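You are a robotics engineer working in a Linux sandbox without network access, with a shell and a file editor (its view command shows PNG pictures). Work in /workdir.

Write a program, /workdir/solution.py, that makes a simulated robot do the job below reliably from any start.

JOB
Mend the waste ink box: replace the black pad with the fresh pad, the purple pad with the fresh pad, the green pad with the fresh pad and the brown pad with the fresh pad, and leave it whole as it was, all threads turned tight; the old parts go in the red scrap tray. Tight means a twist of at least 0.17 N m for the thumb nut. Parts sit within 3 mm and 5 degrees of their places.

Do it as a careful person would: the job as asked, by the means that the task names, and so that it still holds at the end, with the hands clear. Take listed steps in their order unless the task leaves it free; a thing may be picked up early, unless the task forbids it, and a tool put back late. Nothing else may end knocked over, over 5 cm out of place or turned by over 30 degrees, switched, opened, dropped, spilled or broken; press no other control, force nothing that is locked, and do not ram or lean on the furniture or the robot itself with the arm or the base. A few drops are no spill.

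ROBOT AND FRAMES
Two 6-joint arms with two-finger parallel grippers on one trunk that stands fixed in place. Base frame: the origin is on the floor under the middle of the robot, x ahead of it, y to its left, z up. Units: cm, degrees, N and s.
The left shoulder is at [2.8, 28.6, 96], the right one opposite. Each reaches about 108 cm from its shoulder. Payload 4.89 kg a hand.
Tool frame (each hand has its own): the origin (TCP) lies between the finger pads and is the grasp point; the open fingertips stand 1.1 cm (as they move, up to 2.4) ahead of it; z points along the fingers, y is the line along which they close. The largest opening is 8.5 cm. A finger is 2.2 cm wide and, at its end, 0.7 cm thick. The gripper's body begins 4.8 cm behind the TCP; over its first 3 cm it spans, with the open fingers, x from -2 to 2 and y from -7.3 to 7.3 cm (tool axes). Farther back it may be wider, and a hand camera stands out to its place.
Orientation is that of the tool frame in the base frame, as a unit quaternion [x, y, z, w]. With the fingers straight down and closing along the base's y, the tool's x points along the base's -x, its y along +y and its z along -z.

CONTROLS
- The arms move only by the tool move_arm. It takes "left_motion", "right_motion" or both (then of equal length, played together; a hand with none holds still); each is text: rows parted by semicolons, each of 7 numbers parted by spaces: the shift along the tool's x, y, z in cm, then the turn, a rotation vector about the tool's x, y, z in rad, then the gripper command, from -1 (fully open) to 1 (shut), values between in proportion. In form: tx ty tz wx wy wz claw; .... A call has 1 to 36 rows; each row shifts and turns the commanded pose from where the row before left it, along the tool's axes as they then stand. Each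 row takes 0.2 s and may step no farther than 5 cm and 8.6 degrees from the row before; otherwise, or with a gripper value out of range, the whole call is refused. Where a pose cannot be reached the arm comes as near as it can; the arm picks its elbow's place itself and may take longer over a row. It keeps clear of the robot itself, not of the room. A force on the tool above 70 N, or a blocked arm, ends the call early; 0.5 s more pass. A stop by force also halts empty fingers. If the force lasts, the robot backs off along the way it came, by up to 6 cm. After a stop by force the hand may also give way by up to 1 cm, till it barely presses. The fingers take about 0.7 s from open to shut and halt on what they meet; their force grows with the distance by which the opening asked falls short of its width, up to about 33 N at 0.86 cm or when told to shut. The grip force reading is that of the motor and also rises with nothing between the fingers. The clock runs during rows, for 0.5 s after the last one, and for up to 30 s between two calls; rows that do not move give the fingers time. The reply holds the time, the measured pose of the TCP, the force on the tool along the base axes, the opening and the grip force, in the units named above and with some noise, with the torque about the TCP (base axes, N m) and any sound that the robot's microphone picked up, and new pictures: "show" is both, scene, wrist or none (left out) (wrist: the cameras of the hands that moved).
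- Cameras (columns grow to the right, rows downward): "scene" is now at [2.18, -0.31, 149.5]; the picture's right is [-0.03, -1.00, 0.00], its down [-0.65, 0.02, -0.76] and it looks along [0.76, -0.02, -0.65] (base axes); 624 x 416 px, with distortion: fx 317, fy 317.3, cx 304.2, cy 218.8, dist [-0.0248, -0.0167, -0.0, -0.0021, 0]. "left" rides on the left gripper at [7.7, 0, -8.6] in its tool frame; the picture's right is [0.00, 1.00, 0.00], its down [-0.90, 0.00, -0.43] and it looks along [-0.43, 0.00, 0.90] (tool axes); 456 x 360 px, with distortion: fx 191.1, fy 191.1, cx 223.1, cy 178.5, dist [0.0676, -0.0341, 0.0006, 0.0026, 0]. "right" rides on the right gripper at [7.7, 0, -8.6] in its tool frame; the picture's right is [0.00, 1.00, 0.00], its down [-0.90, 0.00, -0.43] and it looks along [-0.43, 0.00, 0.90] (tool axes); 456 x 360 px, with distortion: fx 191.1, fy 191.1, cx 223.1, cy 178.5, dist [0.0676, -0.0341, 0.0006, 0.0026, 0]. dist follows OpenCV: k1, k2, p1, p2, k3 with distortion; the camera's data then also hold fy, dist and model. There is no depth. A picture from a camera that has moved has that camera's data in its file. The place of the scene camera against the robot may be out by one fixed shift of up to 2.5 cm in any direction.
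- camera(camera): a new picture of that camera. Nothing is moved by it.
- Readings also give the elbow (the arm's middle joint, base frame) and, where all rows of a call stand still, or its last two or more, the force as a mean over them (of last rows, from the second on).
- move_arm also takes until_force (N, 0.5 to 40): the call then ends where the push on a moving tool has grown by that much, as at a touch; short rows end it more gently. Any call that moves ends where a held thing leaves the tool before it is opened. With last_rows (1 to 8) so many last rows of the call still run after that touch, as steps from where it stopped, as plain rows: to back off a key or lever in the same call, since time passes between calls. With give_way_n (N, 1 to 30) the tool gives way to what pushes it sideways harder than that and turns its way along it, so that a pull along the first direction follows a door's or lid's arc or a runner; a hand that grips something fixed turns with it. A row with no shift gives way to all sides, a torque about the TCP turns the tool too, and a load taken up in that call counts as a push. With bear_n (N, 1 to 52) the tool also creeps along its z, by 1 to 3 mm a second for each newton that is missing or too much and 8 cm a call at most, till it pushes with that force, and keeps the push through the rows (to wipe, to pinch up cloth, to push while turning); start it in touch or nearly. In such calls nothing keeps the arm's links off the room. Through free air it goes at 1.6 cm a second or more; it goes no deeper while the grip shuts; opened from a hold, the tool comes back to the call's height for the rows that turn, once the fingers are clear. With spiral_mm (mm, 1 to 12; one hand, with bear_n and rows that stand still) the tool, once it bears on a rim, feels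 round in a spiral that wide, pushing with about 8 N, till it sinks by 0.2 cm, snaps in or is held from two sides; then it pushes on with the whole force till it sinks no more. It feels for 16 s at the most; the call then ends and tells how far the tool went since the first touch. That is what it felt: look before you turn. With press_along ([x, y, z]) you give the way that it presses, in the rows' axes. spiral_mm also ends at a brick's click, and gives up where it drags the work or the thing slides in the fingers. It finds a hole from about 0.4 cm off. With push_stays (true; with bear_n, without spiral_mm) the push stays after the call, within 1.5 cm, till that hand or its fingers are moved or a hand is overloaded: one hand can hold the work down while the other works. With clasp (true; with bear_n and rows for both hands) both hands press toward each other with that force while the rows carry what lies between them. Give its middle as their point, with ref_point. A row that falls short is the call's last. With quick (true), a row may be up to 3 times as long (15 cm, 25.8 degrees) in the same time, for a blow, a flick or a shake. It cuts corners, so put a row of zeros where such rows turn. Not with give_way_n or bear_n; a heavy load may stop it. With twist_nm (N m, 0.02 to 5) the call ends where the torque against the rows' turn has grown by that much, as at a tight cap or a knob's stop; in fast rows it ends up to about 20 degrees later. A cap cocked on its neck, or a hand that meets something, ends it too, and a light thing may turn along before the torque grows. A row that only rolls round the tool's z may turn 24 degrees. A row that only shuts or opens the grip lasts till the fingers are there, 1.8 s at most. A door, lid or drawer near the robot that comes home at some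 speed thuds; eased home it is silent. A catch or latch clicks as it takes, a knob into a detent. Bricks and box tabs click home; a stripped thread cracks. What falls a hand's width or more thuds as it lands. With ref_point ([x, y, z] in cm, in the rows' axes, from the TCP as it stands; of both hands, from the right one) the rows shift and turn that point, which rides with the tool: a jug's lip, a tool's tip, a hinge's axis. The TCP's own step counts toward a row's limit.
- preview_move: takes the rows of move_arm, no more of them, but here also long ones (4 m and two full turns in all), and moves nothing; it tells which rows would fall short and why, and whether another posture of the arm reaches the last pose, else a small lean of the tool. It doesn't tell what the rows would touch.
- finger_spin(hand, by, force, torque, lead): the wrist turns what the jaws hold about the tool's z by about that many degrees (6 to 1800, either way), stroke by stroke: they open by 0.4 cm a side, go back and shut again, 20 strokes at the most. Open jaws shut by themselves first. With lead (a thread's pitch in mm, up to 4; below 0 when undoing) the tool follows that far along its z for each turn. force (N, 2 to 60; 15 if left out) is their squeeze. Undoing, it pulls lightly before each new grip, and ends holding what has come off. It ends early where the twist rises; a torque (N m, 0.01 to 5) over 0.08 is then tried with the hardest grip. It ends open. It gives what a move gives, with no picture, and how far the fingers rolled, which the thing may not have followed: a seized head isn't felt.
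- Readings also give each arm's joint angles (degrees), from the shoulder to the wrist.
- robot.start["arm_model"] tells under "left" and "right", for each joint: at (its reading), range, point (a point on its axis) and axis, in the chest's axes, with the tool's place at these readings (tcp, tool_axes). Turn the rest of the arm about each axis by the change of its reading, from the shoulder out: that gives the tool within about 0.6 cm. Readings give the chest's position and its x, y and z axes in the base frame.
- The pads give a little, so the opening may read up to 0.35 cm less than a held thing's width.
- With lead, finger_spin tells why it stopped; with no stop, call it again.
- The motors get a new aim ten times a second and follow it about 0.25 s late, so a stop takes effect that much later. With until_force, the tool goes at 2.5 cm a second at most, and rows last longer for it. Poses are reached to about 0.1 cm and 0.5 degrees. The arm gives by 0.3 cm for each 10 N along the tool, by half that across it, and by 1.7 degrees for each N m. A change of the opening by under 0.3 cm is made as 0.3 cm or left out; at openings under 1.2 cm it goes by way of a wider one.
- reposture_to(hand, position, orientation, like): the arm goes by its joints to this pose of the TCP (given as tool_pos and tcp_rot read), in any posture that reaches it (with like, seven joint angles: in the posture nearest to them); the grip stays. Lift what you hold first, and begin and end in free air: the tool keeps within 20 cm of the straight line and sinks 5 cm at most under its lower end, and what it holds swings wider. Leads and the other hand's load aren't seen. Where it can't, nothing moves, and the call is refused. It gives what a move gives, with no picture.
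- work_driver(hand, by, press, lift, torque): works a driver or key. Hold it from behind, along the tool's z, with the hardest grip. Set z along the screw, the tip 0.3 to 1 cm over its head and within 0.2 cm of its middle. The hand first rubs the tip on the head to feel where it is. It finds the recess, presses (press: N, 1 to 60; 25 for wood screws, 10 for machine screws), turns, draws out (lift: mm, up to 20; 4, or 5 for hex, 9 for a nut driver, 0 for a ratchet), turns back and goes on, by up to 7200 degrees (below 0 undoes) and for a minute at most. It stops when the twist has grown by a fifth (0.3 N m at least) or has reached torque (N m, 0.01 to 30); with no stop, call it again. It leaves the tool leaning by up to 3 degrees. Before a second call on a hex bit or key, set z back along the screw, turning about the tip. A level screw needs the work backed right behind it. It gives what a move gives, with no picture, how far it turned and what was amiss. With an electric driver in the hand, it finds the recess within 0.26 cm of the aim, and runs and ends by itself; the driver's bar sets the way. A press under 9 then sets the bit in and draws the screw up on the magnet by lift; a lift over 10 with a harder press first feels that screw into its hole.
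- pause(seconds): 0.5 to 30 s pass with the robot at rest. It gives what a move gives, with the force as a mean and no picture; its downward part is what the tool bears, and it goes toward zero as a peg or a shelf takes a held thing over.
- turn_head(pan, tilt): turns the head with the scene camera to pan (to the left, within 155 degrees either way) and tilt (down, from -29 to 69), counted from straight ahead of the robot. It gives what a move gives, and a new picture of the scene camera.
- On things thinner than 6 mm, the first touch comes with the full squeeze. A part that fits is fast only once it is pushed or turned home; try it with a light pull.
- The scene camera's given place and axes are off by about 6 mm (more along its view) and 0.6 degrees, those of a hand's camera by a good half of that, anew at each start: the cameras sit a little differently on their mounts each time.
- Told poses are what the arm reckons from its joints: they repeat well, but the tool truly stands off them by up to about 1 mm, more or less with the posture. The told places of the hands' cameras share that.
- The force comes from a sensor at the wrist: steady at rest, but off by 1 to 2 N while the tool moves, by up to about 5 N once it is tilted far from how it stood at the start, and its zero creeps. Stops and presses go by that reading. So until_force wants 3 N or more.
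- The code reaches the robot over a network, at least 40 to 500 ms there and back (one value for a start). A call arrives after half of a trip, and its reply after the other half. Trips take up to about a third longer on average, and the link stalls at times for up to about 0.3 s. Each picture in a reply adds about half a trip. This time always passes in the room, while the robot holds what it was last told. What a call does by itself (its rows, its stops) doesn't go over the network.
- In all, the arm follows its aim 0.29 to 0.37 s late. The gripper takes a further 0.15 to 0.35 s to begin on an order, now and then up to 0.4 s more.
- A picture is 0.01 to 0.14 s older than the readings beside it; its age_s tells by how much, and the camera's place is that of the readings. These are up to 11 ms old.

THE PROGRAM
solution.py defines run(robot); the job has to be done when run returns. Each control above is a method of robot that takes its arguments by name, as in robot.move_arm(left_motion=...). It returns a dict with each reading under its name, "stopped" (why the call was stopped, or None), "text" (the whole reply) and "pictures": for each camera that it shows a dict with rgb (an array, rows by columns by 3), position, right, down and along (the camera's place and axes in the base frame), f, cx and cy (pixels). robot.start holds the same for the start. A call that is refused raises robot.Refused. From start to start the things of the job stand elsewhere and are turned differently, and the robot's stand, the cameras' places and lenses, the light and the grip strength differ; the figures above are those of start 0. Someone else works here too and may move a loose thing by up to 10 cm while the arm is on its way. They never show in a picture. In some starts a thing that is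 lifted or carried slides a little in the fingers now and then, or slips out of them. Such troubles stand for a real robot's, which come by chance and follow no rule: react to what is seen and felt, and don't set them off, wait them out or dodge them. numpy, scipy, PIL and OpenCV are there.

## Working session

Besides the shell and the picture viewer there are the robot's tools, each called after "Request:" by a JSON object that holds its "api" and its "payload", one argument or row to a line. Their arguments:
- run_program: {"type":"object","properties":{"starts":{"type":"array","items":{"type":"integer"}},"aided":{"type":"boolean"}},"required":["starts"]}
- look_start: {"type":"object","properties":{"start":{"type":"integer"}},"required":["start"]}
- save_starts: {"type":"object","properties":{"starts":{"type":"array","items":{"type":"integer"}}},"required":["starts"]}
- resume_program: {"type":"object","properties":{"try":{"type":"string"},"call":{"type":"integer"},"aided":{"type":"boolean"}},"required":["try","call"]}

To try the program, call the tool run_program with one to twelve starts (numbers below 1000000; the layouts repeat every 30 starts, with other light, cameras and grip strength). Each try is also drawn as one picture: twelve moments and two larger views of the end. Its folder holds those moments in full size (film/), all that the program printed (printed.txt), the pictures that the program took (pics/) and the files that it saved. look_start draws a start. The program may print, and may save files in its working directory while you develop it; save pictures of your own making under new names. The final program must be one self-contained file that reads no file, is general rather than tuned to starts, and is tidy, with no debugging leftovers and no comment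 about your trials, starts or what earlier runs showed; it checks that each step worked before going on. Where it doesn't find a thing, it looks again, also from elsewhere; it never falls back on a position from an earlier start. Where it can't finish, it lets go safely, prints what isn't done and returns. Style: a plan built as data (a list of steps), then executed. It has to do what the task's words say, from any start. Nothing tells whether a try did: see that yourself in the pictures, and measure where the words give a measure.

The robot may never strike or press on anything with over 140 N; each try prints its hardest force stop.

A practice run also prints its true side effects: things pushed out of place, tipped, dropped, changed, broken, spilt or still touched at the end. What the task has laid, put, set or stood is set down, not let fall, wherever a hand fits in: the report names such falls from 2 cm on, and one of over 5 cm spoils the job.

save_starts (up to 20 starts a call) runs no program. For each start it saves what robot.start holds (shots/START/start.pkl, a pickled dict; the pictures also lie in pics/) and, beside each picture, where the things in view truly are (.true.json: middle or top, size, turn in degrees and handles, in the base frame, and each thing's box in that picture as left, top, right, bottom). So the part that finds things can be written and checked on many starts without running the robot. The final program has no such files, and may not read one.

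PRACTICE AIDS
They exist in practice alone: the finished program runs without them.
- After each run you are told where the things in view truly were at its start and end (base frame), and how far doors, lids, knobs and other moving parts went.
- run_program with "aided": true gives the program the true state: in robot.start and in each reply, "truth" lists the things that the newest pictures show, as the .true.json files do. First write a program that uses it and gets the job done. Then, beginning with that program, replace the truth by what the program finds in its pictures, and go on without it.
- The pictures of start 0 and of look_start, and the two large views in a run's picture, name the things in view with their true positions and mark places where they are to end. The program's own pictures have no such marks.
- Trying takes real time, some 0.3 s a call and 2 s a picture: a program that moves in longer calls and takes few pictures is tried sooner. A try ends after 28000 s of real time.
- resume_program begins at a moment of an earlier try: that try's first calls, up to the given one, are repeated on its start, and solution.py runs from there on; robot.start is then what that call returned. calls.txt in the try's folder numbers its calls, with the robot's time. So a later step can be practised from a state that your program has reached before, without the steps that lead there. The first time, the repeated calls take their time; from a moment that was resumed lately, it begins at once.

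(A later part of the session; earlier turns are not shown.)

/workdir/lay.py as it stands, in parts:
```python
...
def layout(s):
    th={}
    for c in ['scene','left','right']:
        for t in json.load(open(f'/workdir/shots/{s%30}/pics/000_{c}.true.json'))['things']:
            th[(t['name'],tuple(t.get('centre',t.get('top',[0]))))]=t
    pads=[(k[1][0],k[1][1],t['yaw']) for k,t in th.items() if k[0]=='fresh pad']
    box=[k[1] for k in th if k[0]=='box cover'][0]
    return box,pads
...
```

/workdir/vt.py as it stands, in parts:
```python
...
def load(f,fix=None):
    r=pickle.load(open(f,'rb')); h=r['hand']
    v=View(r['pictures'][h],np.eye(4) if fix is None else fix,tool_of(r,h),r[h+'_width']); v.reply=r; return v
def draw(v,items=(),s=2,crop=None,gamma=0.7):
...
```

```bash
cd /workdir && cat src/c_vision.py src/d_things.py
```

```text
# -------------------------------------------------------------------- vision

def sample(image, pixels):
    """The image's values at pixels of any shape, interpolated."""
    flat = np.ascontiguousarray(pixels, np.float32).reshape(-1, 2)
    count = len(flat)
    rows = np.resize(flat, (count // 4096 + 1, min(count + 1, 4096), 2))
    values = cv2.remap(image, rows, None, cv2.INTER_LINEAR, borderMode=cv2.BORDER_REPLICATE)
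    return values.reshape((-1,) + image.shape[2:])[:count].reshape(pixels.shape[:-1] + image.shape[2:])


def ramp(value, low, high):
    return np.clip((value - low) / (high - low), 0.0, 1.0)


class View:
    """A picture, with its camera's place and the fingers that hide part of it."""

    def __init__(self, picture, fix, tool=None, opening=WIDEST):
        self.told = shift(*picture["position"])
        self.told[:3, :3] = np.stack([picture["right"], picture["down"], picture["along"]], 1)
        self.fix, self.tool = fix, tool
        self.focal = np.array([picture["f"], picture.get("fy", picture["f"])])
        self.centre = np.array([picture["cx"], picture["cy"]])
        self.lens = np.array(picture.get("dist", np.zeros(5)), float)
        self.rgb = cv2.GaussianBlur(np.asarray(picture["rgb"], np.float32), (0, 0), 0.7)
        self.extent = np.array(self.rgb.shape[1::-1])
        self.grey = np.median(self.rgb.reshape(-1, 3), 0)
        dx, dy = (cv2.Sobel(self.rgb, cv2.CV_32F, a, b, scale=1 / 8) for a, b in ((1, 0), (0, 1)))
        self.slope_x, self.slope_y = dx, dy
        xx, xy, yy = (dx * dx).mean(2), (dx * dy).mean(2), (dy * dy).mean(2)
        self.grain = max(0.5, float(np.sqrt(np.percentile(xx + yy, 40))))
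        self.lines = np.dstack([xx - yy, 2 * xy]) / (xx + yy + (1.0 + 1.5 * self.grain) ** 2)[..., None]
        self.clear = np.ones(self.rgb.shape[:2], np.float32)
        self.clear[:3] = self.clear[-3:] = self.clear[:, :3] = self.clear[:, -3:] = 0
        if tool is not None:
            for low, high in hand_parts(opening):
                outline = self.project(carry(inverse(self.pose) @ tool, skin(low, high, 1.0)))
                outline = outline[outline[:, 0] > -999]
                if len(outline) > 2:
                    cv2.fillConvexPoly(self.clear, cv2.convexHull(outline.round().astype(np.int32)), 0)
            self.clear = cv2.erode(self.clear, np.ones((5, 5)))

    @property
    def pose(self):
        return self.told @ self.fix

    def project(self, points):
        """Pixels of points in the camera's frame; far outside for what the lens doesn't take in."""
        k1, k2, p1, p2, k3 = self.lens
        depth = np.maximum(points[..., 2], 1e-3)
        x, y = points[..., 0] / depth, points[..., 1] / depth
        r2 = np.minimum(x * x + y * y, 99.0)
        gain = 1 + r2 * (k1 + r2 * (k2 + r2 * k3))
        bent = np.stack([x * gain + 2 * p1 * x * y + p2 * (r2 + 2 * x * x),
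                         y * gain + 2 * p2 * x * y + p1 * (r2 + 2 * y * y)], -1)
        taken = r2 < 1.25 * ((self.extent / 2 / self.focal) ** 2).sum()
        return np.where(taken[..., None], bent * self.focal + self.centre, -1000.0)

    def pixels(self, points):
        back = inverse(self.pose)
        return self.project(points @ back[:3, :3].T + back[:3, 3])

    def shows(self, points, blocks=()):
        """Whether points lie in the picture, with neither fingers nor blocks before them."""
        seen = sample(self.clear, self.pixels(points)) > 0.9
        for block in blocks:
            seen &= ~block.hides(place_of(self.pose), points)
        return seen

    def on_level(self, pixel, height):
        """The point of that height which a pixel shows."""
        matrix = np.array([[self.focal[0], 0, self.centre[0]], [0, self.focal[1], self.centre[1]], [0, 0, 1]])
        ray = self.pose[:3, :3] @ np.append(cv2.undistortPoints(np.array([[pixel]], float), matrix, self.lens), 1.0)
        return place_of(self.pose) + ray * (height - self.pose[2, 3]) / ray[2]

    def balance(self, points):
        """Takes the colour at these points, on the grey board, as the measure for all others."""
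        colours = sample(self.rgb, self.pixels(points))[self.shows(points)]
        dull = colours[np.ptp(colours, axis=1) < 0.3 * colours.max(1) + 4]
        if len(dull) > 10:
            self.grey = np.median(dull, 0)

    def likeness(self, colour, pixels):
        """How well the pixels show the named colour, from 0 to 1."""
        red, green, blue = np.moveaxis(np.log((sample(self.rgb, pixels) + 6) / (self.grey + 6)), -1, 0)
        return COLOURS[colour](red, green, blue)

    def facing_edges(self, shape, poses, blocks):
        """Edge points of the shape at these poses, their directions, and whether they are turned to the camera and in view."""
        turned = np.swapaxes(poses[..., :3, :3], -1, -2)
        points = carry(poses, shape.points)
        sight = carry(inverse(poses), place_of(self.pose)[None]) - shape.points
        facing = np.maximum((sight * shape.side_a).sum(-1), (sight * shape.side_b).sum(-1)) > 0
        return points, shape.along @ turned, facing, facing & self.shows(points, blocks)

    def across(self, points, along):
        """Pixels of edge points, and the unit vectors across the edges in the picture."""
        pixels = self.pixels(points)
        run = self.pixels(points + 0.05 * along) - pixels
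        return pixels, np.stack([-run[..., 1], run[..., 0]], -1) / (np.linalg.norm(run, axis=-1, keepdims=True) + 1e-9)

    def outline_match(self, shape, poses, blocks=()):
        """For each pose, how well the picture's lines run along the shape's edges."""
        points, along, facing, seen = self.facing_edges(shape, poses, blocks)
        pixels, normal = self.across(points, along)
        lines = sample(self.lines, pixels)
        agree = lines[..., 0] * (normal[..., 0] ** 2 - normal[..., 1] ** 2) + lines[..., 1] * 2 * normal.prod(-1)
        return (agree * seen).sum(-1) / (0.6 * seen.sum(-1) + 0.4 * facing.sum(-1) + 1e-9)

    def colour_match(self, shape, colour, poses, blocks=()):
        """For each pose, how well the faces in view show the colour; those on top count most."""
        points = carry(poses, shape.spots)
        normals = shape.normals @ np.swapaxes(poses[..., :3, :3], -1, -2)
        sight = place_of(self.pose) - points
        weight = np.maximum((sight * normals).sum(-1) / np.linalg.norm(sight, axis=-1), 0)
        weight = weight * self.shows(points, blocks) * (0.3 + np.maximum(normals[..., 2], 0))
        return (weight * self.likeness(colour, self.pixels(points))).sum(-1) / (weight.sum(-1) + 1e-3)

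    def nearest_edges(self, pixels, normal, reach):
        """How far along the normals the picture's edges lie, and how surely (0 where there is none)."""
        steps = np.arange(-reach - 1.0, reach + 1.01, 0.25)
        run = np.stack([normal[:, 1], -normal[:, 0]], -1)
        at = (pixels[:, None, None] + steps[:, None, None] * normal[:, None, None]
              + np.array([-1.3, 0.0, 1.3])[:, None] * run[:, None, None])
        slope = (sample(self.slope_x, at) * normal[:, 0, None, None, None]
                 + sample(self.slope_y, at) * normal[:, 1, None, None, None]).mean(2)
        strength = cv2.GaussianBlur(np.sqrt((slope ** 2).mean(-1)), (9, 1), 1.6)
        before, here, after = strength[:, :-2], strength[:, 1:-1], strength[:, 2:]
        sure = here ** 2 / (here ** 2 + (0.8 + 1.2 * self.grain) ** 2)
        merit = (sure * here ** 0.3 * np.exp(-(steps[1:-1] / reach) ** 2)
                 * (here >= before) * (here > after) * (np.abs(steps[1:-1]) <= reach))
        pick = np.arange(len(pixels)), merit.argmax(1)
        bend = np.minimum(before[pick] - 2 * here[pick] + after[pick], -1e-6)
        offset = steps[1:-1][pick[1]] + 0.25 * np.clip(0.5 * (before[pick] - after[pick]) / bend, -0.5, 0.5)
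        return offset, sure[pick] * (merit[pick] > 0)


# Each takes the logarithms of red, green and blue against those of the board.
COLOURS = {
    "white": lambda r, g, b: ramp(g, -0.15, 0.4) * ramp(r - g, 0.35, 0.2) * ramp(g - b, 0.55, 0.35) * ramp(b - r, 0.25, 0.1),
    "blue": lambda r, g, b: ramp(b - r, 0.2, 0.5),
    "yellow": lambda r, g, b: ramp(g - b, 0.3, 0.6) * ramp(r - g, -0.25, -0.05) * ramp(r - g, 0.8, 0.6),
    "red": lambda r, g, b: ramp(r - g, 0.55, 0.85),
    "black": lambda r, g, b: ramp(g, -0.15, -0.45) * ramp(np.abs(r - g) + np.abs(b - g), 0.4, 0.2),
    "purple": lambda r, g, b: ramp(np.minimum(r, b) - g, 0.1, 0.3),
    "green": lambda r, g, b: ramp(g - np.maximum(r, b), 0.08, 0.25),
    "brown": lambda r, g, b: ramp(r - g, 0.15, 0.3) * ramp(g - b, 0.1, 0.25) * ramp(r - g, 0.85, 0.6),
}


def fit_edges(scene, doubt, reaches=(4.0, 3.0, 2.0, 1.5, 1.5), first=None):
    """Finds the numbers that lay shapes best on the edges in pictures.

    scene(numbers) lists (view, shape, pose, blocks); doubt is each number's likely distance from 0.
    Returns the numbers, the share of the edges in view that were met, and the share that was in view."""
    numbers = np.zeros(len(doubt)) if first is None else first
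    met = in_view = 0.0
    for reach in reaches:
        aims, facing_count = [], 0
        for view, shape, pose, blocks in scene(numbers):
            points, along, facing, seen = view.facing_edges(shape, pose, blocks)
            facing_count += facing.sum()
            pixels, normal = view.across(points[seen], along[seen])
            offset, sure = view.nearest_edges(pixels, normal, reach) if seen.any() else (np.zeros(0), np.zeros(0))
            aims.append((shape.points[seen], pixels + offset[:, None] * normal, normal, sure))

        def misses(trial):
            return np.concatenate([((view.pixels(carry(pose, points)) - edge) * normal).sum(-1)
                                   for (view, _, pose, _), (points, edge, normal, _) in zip(scene(trial), aims)])

        sure = np.concatenate([aim[3] for aim in aims])
        if len(sure) < 8:
            return numbers, 0.0, 0.0
        miss = misses(numbers)
        slopes = np.stack([(misses(numbers + step) - miss) / step.sum() for step in np.diag(doubt) * 0.01], 1)
        change = np.zeros(len(doubt))
        for width in (reach, reach / 2, reach / 3, reach / 4):
            weight = sure / (1 + ((miss + slopes @ change) / width) ** 2) / 0.8 ** 2
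            change = -np.linalg.solve(slopes.T @ (weight[:, None] * slopes) + np.diag(1 / np.square(doubt)),
                                      slopes.T @ (weight * miss) + numbers / np.square(doubt))
        numbers = numbers + change
        met = float((sure * np.exp(-((miss + slopes @ change) / 0.9) ** 2)).mean())
        in_view = len(sure) / facing_count
    return numbers, met, in_view


def settle(views, shape, pose, doubt, blocks=(), frame=None, **how):
    """Refines a pose from pictures. doubt is in cm and degrees along the frame's axes, about the thing's middle."""
    pivot = np.eye(4) if frame is None else frame.copy()
    pivot[:3, 3] = place_of(pose)
    rest = inverse(pivot) @ pose
    doubt = np.array(doubt) * np.repeat([1.0, np.pi / 180], 3)
    free = np.eye(6)[:, doubt > 0]

    def scene(numbers):
        moved = pivot @ nudge(free @ numbers) @ rest
        return [(view, shape, moved, blocks) for view in views]

    numbers, met, in_view = fit_edges(scene, doubt[doubt > 0], **how)
    return scene(numbers)[0][2], met, in_view


# ------------------------------------------------------------------- the kit
# The box's frame has its origin on the board under the stud, x away from the robot and y along the box.

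BENCH_HEIGHT = 74.6                      # a first guess for the board's face; it is measured by touch
BOARD_LOW, BOARD_HIGH = np.array([-15.5, -30.5]), np.array([8.5, 30.5])
RIM_HEIGHT = 2.6
STUD_TOP = 6.1
TRAY_FLOOR = 0.4
BAYS = [shift(0, y, 2.3) for y in (-5.35, -2.2, 2.2, 5.35)]
COVER_SEAT = shift(0, 0, 3.65)
NUT_SEAT = shift(0, 0, 5.4)
PITCH = 0.1
UPRIGHT, ON_FLANK, ON_END = np.eye(4), turn(0, 90), turn(1, 90)


class Kind:
    """A sort of thing: its size, its looks, and the ways in which it can lie."""

    def __init__(self, size, rests, spacing, hole=None, round_=False, soft=False):
        self.size, self.rests, self.round, self.soft = np.array(size), rests, round_, soft
        self.spacing, self.hole = spacing, hole
        self.fine, self.coarse = self.shape(self.size), self.shape(self.size, 2.5)
        self.skin = self.fine.points if round_ else skin(-self.size / 2, self.size / 2, 0.85)

    def shape(self, size, thinning=1.0):
        if self.round:
            return disc(size, round(24 / thinning ** 0.5), self.hole)
        return cuboid(size, self.spacing * thinning, max(0.3, self.spacing * 2 - 0.5), self.hole)

    def height(self, pose):
        return np.abs(pose[..., 2, :3]) @ self.size


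PAD = Kind((5.0, 2.5, 3.8), [UPRIGHT, ON_FLANK, ON_END], 0.35, soft=True)
COVER = Kind((5.8, 14.0, 2.1), [UPRIGHT], 0.5, hole=0.36)
NUT = Kind((2.4, 2.4, 1.4), [UPRIGHT, ON_FLANK], 0.3, hole=0.28, round_=True)
TRAY = Kind((19.0, 15.0, 2.8), [UPRIGHT], 1.1)


def best_apart(poses, scores, count, apart):
    """The best poses, leaving out near copies of better ones."""
    chosen, scores = [], np.array(scores, float)
    while len(chosen) < count and len(scores) and scores.max() > -np.inf:
        best = poses[scores.argmax()]
        chosen.append(best)
        alike = np.abs((poses[:, :3, :3] * best[:3, :3]).sum(1)).min(1) > 0.9
        scores[alike & (np.linalg.norm(place_of(poses) - place_of(best), axis=1) < apart)] = -np.inf
    return chosen


def sightings(views, kind, colour, floor, blocks=(), count=5, yaws=np.arange(0.0, 180.0, 9.0)):
    """Looks for things that rest on these floor points. Returns (merit, pose), the best first."""
    poses = []
    for rest in kind.rests:
        height = kind.height(rest)
        tops = floor[:, None] + UP * height + np.array([[1, 0, 0], [-1, 0, 0], [0, 1, 0], [0, -1, 0]]) * kind.size[:2].min() * 0.3
        shown = np.max([(view.likeness(colour, view.pixels(tops)) * view.shows(tops, blocks)).mean(1) for view in views], 0)
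        spots = floor[shown > 0.3] + UP * height / 2
        turns = turn(2, [0.0] if kind.round and rest is UPRIGHT else yaws) @ rest
        poses.append((shift(*spots.T)[:, None] @ turns).reshape(-1, 4, 4))
    poses = np.concatenate(poses)
    if not len(poses):
        return []
    rough = np.concatenate([np.mean([view.outline_match(kind.coarse, batch) for view in views], 0)
                            for batch in np.array_split(poses, len(poses) // 4000 + 1)])
    poses = poses[np.argsort(-rough)[:600 * count]]
    scores = np.mean([view.outline_match(kind.coarse, poses, blocks) + 0.4 * view.colour_match(kind.coarse, colour, poses, blocks)
                      for view in views], 0)
    found = [judge(views, kind, colour, pose, (0.5, 0.5, 0.15, 0, 0, 6), blocks)
             for pose in best_apart(poses, scores, 3 * count, 0.8)]
    return sorted(found, key=lambda sighting: -sighting[0])


def judge(views, kind, colour, pose, doubt, blocks=()):
    """Refines a pose and tells, from 0 to 1, how well the pictures bear it out."""
    pose, met, in_view = settle(views, kind.fine, pose, doubt, blocks, reaches=(3.0, 2.0, 1.5))
    hue = np.max([view.colour_match(kind.fine, colour, pose, blocks) for view in views])
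    return met * (0.5 + 0.5 * ramp(hue, 0.05, 0.5)) * (0.5 + 0.5 * ramp(in_view, 0.15, 0.6)), pose
```

```bash
cd /workdir && cat src/e_calib.py src/arm_tmp.py devlib.py vt.py lay.py t3.py; cat exp.py
```

```text
def calibrate(views, box, height_known):
    """Finds together the box's frame and how the camera truly sits on the hand, from views of the shut box."""
    doubt = np.array([2, 2, 1e-3 if height_known else 1, 0.05, 0.1, 0.1, 0.5, 0.5, 0.7, 0.007, 0.007, 0.007])
    corners = skin(-COVER.size / 2, COVER.size / 2, 99)

    def unpack(numbers):
        frame = box @ nudge([*numbers[:3], 0, 0, numbers[3]])
        return frame, frame @ shift(*numbers[4:6]) @ COVER_SEAT, nudge(numbers[6:])

    # First each view by itself, as the camera may be off by more than edges can be followed.
    seen = []
    for view in views:
        poses = box @ shift(*grid(*[np.arange(-1.8, 1.81, 0.3)] * 3)) @ COVER_SEAT
        scores = view.outline_match(COVER.coarse, poses) + view.outline_match(NUT.coarse, poses @ inverse(COVER_SEAT) @ NUT_SEAT)
        _, pose = max((judge([view], COVER, "blue", pose, (0.5, 0.5, 0.5, 0.5, 0.5, 3)) for pose in best_apart(poses, scores, 4, 0.5)),
                      key=lambda sighting: sighting[0])
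        seen.append(carry(inverse(view.pose) @ pose, corners))

    def gaps(numbers):
        _, cover, fix = unpack(numbers)
        gap = [(carry(inverse(view.told @ fix) @ cover, corners) - points) / 0.3 for view, points in zip(views, seen)]
        return np.concatenate([np.ravel(gap), numbers / doubt])

    first = least_squares(gaps, np.zeros(len(doubt)), x_scale=doubt, loss="soft_l1").x

    def scene(numbers):
        frame, cover, fix = unpack(numbers)
        nut = frame @ NUT_SEAT
        for view in views:
            view.fix = fix
        return ([(view, COVER.fine, cover, [Block(nut, NUT.size + 0.2)]) for view in views]
                + [(view, NUT.fine, nut, []) for view in views])

    numbers, met, _ = fit_edges(scene, doubt, (3.0, 2.0, 1.5, 1.5), first)
    frame, _, fix = unpack(numbers)
    return frame, fix, met


class Reach:
    """Where an arm's wrist joints lie for a tool pose, and how far the arm has to stretch."""

    def __init__(self, model, chest):
        point, axis = np.array(model["point"]), np.array(model["axis"])
        self.shoulder = point[0] + chest
        across = axis[1]
        flat = lambda v: np.linalg.norm(v - across * (v @ across))
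        self.span = flat(point[3] - point[1]) + flat(point[4] - point[3])
        self.offset = (point[5] - point[0]) @ across
        self.link = abs((point[6] - point[5]) @ axis[5])
        self.hand = abs((np.array(model["tcp"]) - point[5]) @ axis[6])

    def solve(self, tool):
        """Spare stretch, the last joint's angle from its middle, and the two wrist centres."""
        fingers = tool[..., :3, 2]
        outer = place_of(tool) - self.hand * fingers
        way = outer - self.shoulder
        pan = np.arctan2(way[..., 1], way[..., 0]) - np.arcsin(
            np.clip(self.offset / np.hypot(way[..., 0], way[..., 1]), -1, 1))
        across = np.stack([-np.sin(pan), np.cos(pan), np.zeros_like(pan)], -1)
        link = np.cross(fingers, across)
        link /= np.linalg.norm(link, axis=-1, keepdims=True)
        inner = outer - self.link * link
        spare = self.span - np.linalg.norm(inner - self.offset * across - self.shoulder, axis=-1)
        roll = np.degrees(np.arctan2((link * tool[..., :3, 1]).sum(-1), -(link * tool[..., :3, 0]).sum(-1)))
        return spare, roll, outer, inner
import numpy as np, json, pickle
from scipy.spatial.transform import Rotation as Rot
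DOWN = Rot.from_quat([0,1,0,0])
def down(yaw=0, pitch=0, roll=0):
    return Rot.from_euler('z',yaw,degrees=True)*Rot.from_euler('y',pitch,degrees=True)*Rot.from_euler('x',roll,degrees=True)*DOWN
def claw(w): return float(np.clip(1-2*w/8.5,-1,1))
class Dev:
    def __init__(s, robot):
        s.r=robot; s.last=robot.start; s.g={'left':-1,'right':-1}; s.n=0
    def pose(s,h): return np.array(s.last[h+'_tool_pos']), Rot.from_quat(s.last[h+'_tcp_rot'])
    def rows(s,h,pts,step=4.5,ang=8.0):
        p,R=s.pose(h); out=[]
        for q,Q in pts:
            q=np.array(q,float); Q=R if Q is None else Q
            rv=(R.inv()*Q).as_rotvec()
            n=max(1,int(np.ceil(max(np.linalg.norm(q-p)/step,np.degrees(np.linalg.norm(rv))/ang))))
            d=(q-p)/n
            for i in range(n):
                out.append(list(R.inv().apply(d))+list(rv/n)+[s.g[h]])
                R=R*Rot.from_rotvec(rv/n)
            p=q
        return out
    def send(s,h,rows,**kw):
        while rows:
            ch,rows=rows[:36],rows[36:]
            k=dict(kw)
            if rows: k.pop('show',None)
            s.last=s.r.move_arm(**{h+'_motion':';'.join(' '.join('%.5f'%v for v in r) for r in ch)},**k)
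            if s.last['stopped']: break
        s.rep(h); return s.last
    def rep(s,h,full=False):
        l=s.last
        e=(Rot.from_quat(l[h+'_tcp_rot'])*DOWN.inv()).as_euler('ZYX',degrees=True)
        print(l['t'],l[h+'_tool_pos'],'%.1f %.1f %.1f'%tuple(e),'F',l[h+'_wrist_force'],'Tz',l[h+'_torque'][2],'w',l[h+'_width'],'gf',l[h+'_grasp_force'],(l['stopped'] or '')[:70], [ (k[:25],str(v)[:60]) for k,v in l.items() if not k.startswith(('left_','right_','chest','head','stopped')) and 'joints allow' not in k and k not in('t','text','pictures','stopped','truth')])
        if full: print(l['text'])
    def roll(s,h,deg,step=24,**kw):
        n=int(np.ceil(abs(deg)/step-1e-9))
        return s.send(h,[[0,0,0,0,0,np.radians(deg/n)*0.999,s.g[h]]]*n,**kw)
    def go(s,h,p,R=None,step=4.5,ang=8.0,hold=0,**kw):
        return s.send(h,s.rows(h,[(p,R)],step,ang)+[[0]*6+[s.g[h]]]*hold,**kw)
    def grip(s,h,w,n=1,**kw):
        s.g[h]=claw(w); return s.send(h,[[0]*6+[s.g[h]]]*n,**kw)
    def snap(s,c,name):
        r=s.r.camera(camera=c)
        pickle.dump(r,open(name+'.pkl','wb'))
        return r
    def truth(s,r=None,name=None):
        return [t for t in (r or s.last).get('truth',[]) if name is None or t['name']==name]

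    def tr(s,r=None,names=None):
        for t in (r or s.last).get('truth',[]):
            if names is None or any(n in t['name'] for n in names): print('     ',t['name'],t.get('centre',t.get('top')),t.get('size'),t.get('yaw'),t.get('tilt'),t.get('foot_top_z'))
    def call(s,h,f,**kw):
        s.last=getattr(s.r,f)(**kw); s.rep(h); return s.last
# offline helpers
import glob,pickle,time,sys
for f in ('a_geom','b_shapes','c_vision','d_things','e_calib'): exec(open(f'/workdir/src/{f}.py').read())
from lay import *
def tool_of(r,h):
    T=shift(*r[h+'_tool_pos']); T[:3,:3]=Rotation.from_quat(r[h+'_tcp_rot']).as_matrix(); return T
def load(f,fix=None):
    r=pickle.load(open(f,'rb')); h=r['hand']
    v=View(r['pictures'][h],np.eye(4) if fix is None else fix,tool_of(r,h),r[h+'_width']); v.reply=r; return v
def draw(v,items=(),s=2,crop=None,gamma=0.7):
    im=cv2.resize((255*(v.rgb[:,:,::-1]/255)**gamma).astype(np.uint8),None,fx=s,fy=s,interpolation=cv2.INTER_CUBIC)
    cs,_=cv2.findContours(cv2.resize((v.clear<.5).astype(np.uint8),None,fx=s,fy=s,interpolation=0),cv2.RETR_LIST,cv2.CHAIN_APPROX_SIMPLE)
    cv2.drawContours(im,cs,-1,(255,0,255),1)
    for shape,pose in items:
        p,a,f,seen=v.facing_edges(shape,pose,())
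        for q in v.pixels(p[seen]): cv2.circle(im,tuple(np.round((q+.5)*s*16-8).astype(int)),16,(0,255,0),-1,cv2.LINE_AA,4)
    if crop: im=im[crop[1]*s:crop[3]*s,crop[0]*s:crop[2]*s]
    return im
import json,pickle,numpy as np
def layout(s):
    th={}
    for c in ['scene','left','right']:
        for t in json.load(open(f'/workdir/shots/{s%30}/pics/000_{c}.true.json'))['things']:
            th[(t['name'],tuple(t.get('centre',t.get('top',[0]))))]=t
    pads=[(k[1][0],k[1][1],t['yaw']) for k,t in th.items() if k[0]=='fresh pad']
    box=[k[1] for k in th if k[0]=='box cover'][0]
    return box,pads
def start(s): return pickle.load(open(f'/workdir/shots/{s}/start.pkl','rb'))
exec(open('vt.py').read())
fixes=pickle.load(open('fixes.pkl','rb')); fixes[2]=fixes[16]=np.eye(4)
def tpose(t):
    return shift(*t['centre'])@turn(2,t['yaw']+90)
ims=[]
for s in (1,2,3,7,8,16):
    b,pads=layout(s); B=shift(b[0],b[1],74.6)
    gx,gy=grid(np.arange(-15.5,8.5,.3),np.arange(-30.5,30.5,.3)); floor=carry(B,np.stack([gx,gy,0*gx],1))
    blocks=[Block(B@shift(0,0,2.35),(5.8,14,4.7))]
    for f in sorted(glob.glob(f'runs/009_start{s}/0[0589]*.pkl')):
        v=load(f,fixes[s]); v.balance(floor[::37]); t=time.time()
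        r=sightings([v],PAD,'white',floor,blocks)
        tr=[t for t in v.reply['truth'] if t['name']=='fresh pad']
        keep=[]
        for m,p in r:
            if all(np.linalg.norm(place_of(p)-place_of(q))>2.2 for _,q in keep): keep.append((m,p))
        o=[]
        for m,p in keep[:6]:
            u=min(tr,key=lambda u:np.linalg.norm(u['centre']-place_of(p)))
            o.append('%.2f:%.2f%s'%(m,np.linalg.norm(u['centre']-place_of(p)),'' if abs(PAD.height(p)-(u['foot_top_z'][1]-u['foot_top_z'][0]))<.3 else '!'))
        print(s,f[-12:-4],len(tr),'%.1fs'%(time.time()-t),o)
        if '00_' in f:
            t=time.time();r=sightings([v],TRAY,'red',floor[::3],blocks,count=1); print('    tray %.1fs'%(time.time()-t),[(round(m,2),np.round(place_of(inverse(B)@p),2).tolist()) for m,p in r[:2]])
            ims.append(draw(v,[(PAD.fine,p) for m,p in keep if m>.45]+[(TRAY.fine,r[0][1])],crop=(0,50,456,240)))
cv2.imwrite('tmp/a.png',np.vstack([np.hstack(ims[i:i+2]) for i in (0,2,4)]))
exec(open('/workdir/src/a_geom.py').read()); exec(open('/workdir/src/arm_tmp.py').read())
def run(robot):
    d=Dev(robot); st=robot.start
    RE={h:Reach(st['arm_model'][h],np.array(st['chest position'])) for h in ('left','right')}
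    n=[0]
    def go(h,p,yaw=0,tilt=0,look=None,**kw):
        T=tool_pose(p,yaw,tilt); p0,R0=d.pose(h); T0=shift(*p0); T0[:3,:3]=R0.as_matrix()
        pts=[(place_of(x),Rot.from_matrix(x[:3,:3])) for x in blend(T0,T,[.5,1] if abs(yaw-yaw_of(T0))>100 else [1])]
        rows=d.rows(h,pts,kw.pop('step',4.5),8.0)
        if look: rows+= [[0]*6+[d.g[h]]]*2; kw['show']='wrist'
        r=d.send(h,rows,**kw)
        if look: pickle.dump(dict(r,hand=h),open('%02d_%s.pkl'%(n[0],look),'wb')); n[0]+=1
        return r
    go('left',[50,42,105]); go('right',[50,-42,105])
    r=d.snap('scene','scene')
    B=np.array(d.truth(r,'box cover')[0]['centre']); B[2]=0
    pads=d.truth(r,'fresh pad')
    h=max(RE,key=lambda h:RE[h].solve(tool_pose(B+[0,0,85]))[0]); sg=1 if h=='right' else -1
    go(h,B+[-8,3,96],0,5,'over')
    go(h,B+[0,0,85.5],0,0,'cal')
    go(h,B+[0,0,85.5],90,0,'cal')
    go(h,B+[0,0,85.5],-90,0,'cal')
    go(h,B+[0,0,86.5],sg*90,25,'cal')
    go(h,B+[0,0,86.5],sg*90,0)
    best=max(pads,key=lambda t:RE[h].solve(tool_pose(np.array(t['centre'])+[0,0,8]))[0]+3*min(3,min(np.linalg.norm(np.array(t['centre'])-u['centre'])-5 for u in pads if u is not t)))
    P=np.array(best['centre']); P[2]=0; yaw=(best['yaw']+90)%180-90
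    d.g[h]=claw(6.4)
    go(h,P+[0,0,86.5],yaw,0)
    r=go(h,P+[0,0,83.5],yaw,0,'hover')
    best=min(d.truth(r,'fresh pad'),key=lambda t:np.linalg.norm(np.array(t['centre'][:2])-P[:2]))
    if np.linalg.norm(np.array(best['centre'][:2])-P[:2])>0.3:
        print('moved',P,best); P=np.array(best['centre']); P[2]=0; yaw=(best['yaw']+90)%180-90
        go(h,P+[0,0,83.5],yaw,0,'hover')
    go(h,P+[0,0,79.25],yaw,0,step=0.5,until_force=6)
    d.grip(h,0)
    go(h,P+[0,0,82],yaw,0,'held',step=1)
    go(h,P+[0,0,82],yaw,-20,'held')
    go(h,P+[0,0,82],yaw,40*np.sign(yaw*sg+.1)*(abs(yaw)>45)+25*(abs(yaw)<=45))
    d.grip(h,7.5)
    go(h,P+[0,0,86],yaw,0,'fallen')
    go(h,B+[-8,3,96],0,5,'over')
    go(h,[48,-5*sg,118],90,0); d.snap('scene','side')
```

```bash
cd /workdir && ls runs/009_start1 runs/009_start1/* | head -60; cat mont.py; python3 -c "
from lay import *
for s in range(30):
    b,p=layout(s); print(s,np.round(b[:2],1),[(round(x-b[0],1),round(y-b[1],1),round(w)) for x,y,w in p])
"
```

```text
runs/009_start1/00_over.pkl
runs/009_start1/01_cal.pkl
runs/009_start1/02_cal.pkl
runs/009_start1/03_cal.pkl
runs/009_start1/04_cal.pkl
runs/009_start1/05_hover.pkl
runs/009_start1/06_held.pkl
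runs/009_start1/07_held.pkl
runs/009_start1/08_fallen.pkl
runs/009_start1/09_over.pkl
runs/009_start1/calls.txt
runs/009_start1/film.png
runs/009_start1/printed.txt
runs/009_start1/scene.pkl
runs/009_start1/side.pkl
runs/009_start1/solution.py

runs/009_start1:
00_over.pkl
01_cal.pkl
02_cal.pkl
03_cal.pkl
04_cal.pkl
05_hover.pkl
06_held.pkl
07_held.pkl
08_fallen.pkl
09_over.pkl
calls.txt
film
film.png
pics
printed.txt
scene.pkl
side.pkl
solution.py

runs/009_start1/film:
00_0s.png
01_4s.png
02_9s.png
03_19s.png
04_25s.png
05_33s.png
06_33s.png
07_39s.png
08_46s.png
09_52s.png
10_52s.png
11_52s.png

runs/009_start1/pics:
000_left.json
000_left.png
000_right.json
000_right.png
000_scene.json
000_scene.png
003_scene.json
003_scene.png
import sys,cv2,numpy as np
# mont.py out scale cols files...
out,sc,cols=sys.argv[1],float(sys.argv[2]),int(sys.argv[3])
ims=[]
for f in sys.argv[4:]:
    crop=None
    if '@' in f: f,c=f.split('@'); crop=list(map(int,c.split(',')))
    im=cv2.imread(f)
    if crop: im=im[crop[1]:crop[3],crop[0]:crop[2]]
    im=cv2.resize(im,None,fx=sc,fy=sc,interpolation=cv2.INTER_CUBIC)
    cv2.putText(im,f.split('/')[-1][:-4],(3,14),0,0.45,(0,255,255),1)
    ims.append(im)
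H=max(i.shape[0] for i in ims);W=max(i.shape[1] for i in ims)
ims=[np.pad(i,((0,H-i.shape[0]),(0,W-i.shape[1]),(0,0))) for i in ims]
while len(ims)%cols: ims.append(np.zeros_like(ims[0]))
cv2.imwrite(out,np.vstack([np.hstack(ims[i:i+cols]) for i in range(0,len(ims),cols)]))
0 [86.7 -3. ] [(-2.7, 27.5, -76), (-6.9, 12.5, -15), (-5.2, 21.0, 90), (-7.8, 4.5, 2)]
1 [ 81.7 -13. ] [(-7.6, 21.6, -159), (-4.8, 12.7, 63), (2.2, 12.4, 67), (-11.3, -3.1, 65)]
2 [86.7  2. ] [(3.0, 27.3, -23), (-9.1, 24.5, 84), (-9.1, 2.7, -168), (4.1, 13.9, 89)]
3 [81.7 -8. ] [(2.9, 27.3, 13), (-1.4, 19.3, -38), (-11.4, 26.3, -68), (-7.5, -4.6, 14)]
4 [ 76.7 -13. ] [(-11.6, 26.5, -127), (-11.0, 5.2, -120), (-4.3, 22.6, 17), (0.9, 14.4, 164)]
5 [86.7 -3. ] [(2.2, 17.5, 140), (-13.1, 10.8, 164), (-11.7, -0.7, -119), (-4.1, 19.2, -168)]
6 [86.7 -3. ] [(-11.4, 11.5, -121), (-12.5, 0.7, -123), (-1.0, 12.7, 15), (-1.7, 20.7, -15)]
7 [76.7  2. ] [(-7.2, -1.2, -154), (4.4, 26.7, -87), (-11.4, 11.6, 74), (-10.4, 22.3, -107)]
8 [81.7 -3. ] [(1.3, 27.6, -138), (0.4, 14.2, 67), (-7.0, 24.6, 47), (0.9, 19.8, -81)]
9 [86.7  2. ] [(-9.6, -0.1, 76), (3.8, 27.9, 74), (-5.0, 18.2, -166), (2.6, 14.3, -40)]
10 [86.7 -8. ] [(1.0, 17.0, 20), (-13.0, 1.3, 26), (-12.6, 9.5, -142), (-12.3, 23.6, 6)]
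11 [81.7 -3. ] [(-11.3, -2.8, -61), (-4.4, 23.9, 16), (-13.2, 23.5, -151), (4.7, 26.2, -87)]
12 [76.7  7. ] [(-7.9, 11.8, 98), (3.7, 19.0, -163), (-0.3, 27.1, 18), (-9.6, 21.2, 87)]
13 [86.7 -8. ] [(-4.5, 15.9, -162), (0.7, 23.8, 86), (-13.9, 25.1, -8), (-7.4, 3.0, -1)]
14 [76.7  7. ] [(-12.3, -0.1, 25), (3.9, 13.6, 29), (-7.3, 25.9, 171), (-8.4, 9.5, -133)]
15 [81.7 -8. ] [(-8.2, 9.1, 109), (-12.3, 26.3, -56), (-5.4, 27.9, 176), (-7.5, 14.2, 89)]
16 [ 86.7 -13. ] [(-10.8, 10.9, 90), (4.9, 15.4, -16), (0.8, 26.7, -74), (-10.9, 22.2, -82)]
17 [81.7  2. ] [(-10.4, 16.4, -152), (0.3, 12.5, -114), (5.2, 22.3, 176), (-5.2, 19.1, 169)]
18 [76.7  7. ] [(-1.0, 20.6, -83), (-12.2, 17.6, 100), (-7.3, 27.9, -110), (-8.7, 0.2, 44)]
19 [81.7  2. ] [(-13.0, 26.5, 39), (4.0, 17.0, -115), (-5.4, 27.9, 136), (-8.2, 5.7, 14)]
20 [81.7  2. ] [(0.5, 20.8, 45), (-10.0, 21.6, -60), (-10.0, -1.9, -68), (-9.9, 7.4, 6)]
21 [76.7 -8. ] [(-1.4, 25.0, -69), (-4.6, 18.5, -154), (-12.5, 23.2, 31), (-11.3, 5.7, -128)]
22 [81.7  2. ] [(1.4, 12.1, -76), (-10.5, 7.5, 6), (-8.4, 26.2, -109), (-6.2, 19.9, 155)]
23 [86.7  2. ] [(5.0, 27.2, -129), (-7.9, 8.3, -179), (-1.7, 20.7, -69), (-3.2, 15.0, 56)]
24 [86.7 -8. ] [(-9.2, 20.2, 44), (1.6, 13.7, -113), (-12.6, 11.0, -81), (-11.4, 28.7, -99)]
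25 [86.7 -3. ] [(-6.5, 29.0, 97), (1.9, 12.5, -15), (0.5, 22.0, 112), (-13.2, 16.7, -1)]
26 [76.7 -8. ] [(0.5, 22.8, -56), (-8.5, -8.4, -129), (3.6, 12.2, 92), (-6.9, 2.7, 4)]
27 [86.7  2. ] [(-9.3, 27.1, -167), (-10.1, 11.9, -65), (3.4, 17.4, -97), (4.1, 11.8, -69)]
28 [86.7  2. ] [(-1.3, 22.2, 176), (-7.7, 8.7, -76), (-9.1, 0.1, 176), (-11.5, 19.6, 92)]
29 [81.7  2. ] [(4.8, 21.7, 24), (-1.8, 17.0, 148), (-9.8, 10.2, -167), (-7.4, 22.4, -13)]
```

View /workdir/start0/pics/000_scene.png

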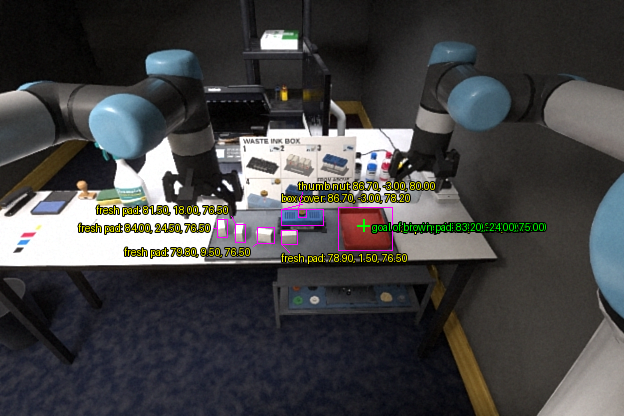

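```bash
cd /workdir && cat > t4.py <<'EOF'
exec(open('vt.py').read())
ims=[]
for f in ['runs/009_start1/00_over.pkl','runs/009_start1/01_cal.pkl','runs/009_start1/05_hover.pkl','runs/009_start1/06_held.pkl']:
    v=load(f); ims.append(draw(v,s=2,gamma=0.8)[:600])
cv2.imwrite('tmp/a.png',np.vstack([np.hstack(ims[i:i+2]) for i in (0,2)]))
ims=[]
for i in range(11):
    r=pickle.load(open(f'runs/007_start0/c{i}.pkl','rb'))
    p=r['pictures']['right']; print(i,np.round(p['position'],1),np.round(p['along'],2))
    ims.append(np.asarray(p['rgb'])[:,:,::-1])
ims.append(ims[0]*0)
cv2.imwrite('tmp/b.png',np.vstack([np.hstack(ims[i:i+4]) for i in (0,4,8)]))
EOF
python3 t4.py
```

```text
0 [79.1 -3.  94.6] [ 0.43 -0.   -0.9 ]
1 [65.5 -1.9 94.6] [ 0.43 -0.   -0.9 ]
2 [ 86.8 -10.7  93.6] [-0.    0.43 -0.9 ]
3 [ 86.7 -10.7  88.3] [ 0.    0.43 -0.9 ]
4 [ 86.8 -10.7  93.6] [-0.    0.43 -0.9 ]
5 [ 77.  -16.6  96.6] [ 0.    0.43 -0.9 ]
6 [ 86.7 -10.6  93.6] [ 0.    0.44 -0.9 ]
7 [79.1 -3.  92.7] [ 0.43  0.   -0.9 ]
8 [81.7 -2.9 91.2] [ 0.58 -0.   -0.82]
9 [73.8 -3.  87.6] [ 0.83  0.   -0.56]
10 [86.8  4.7 93.6] [-0.   -0.43 -0.9 ]
```

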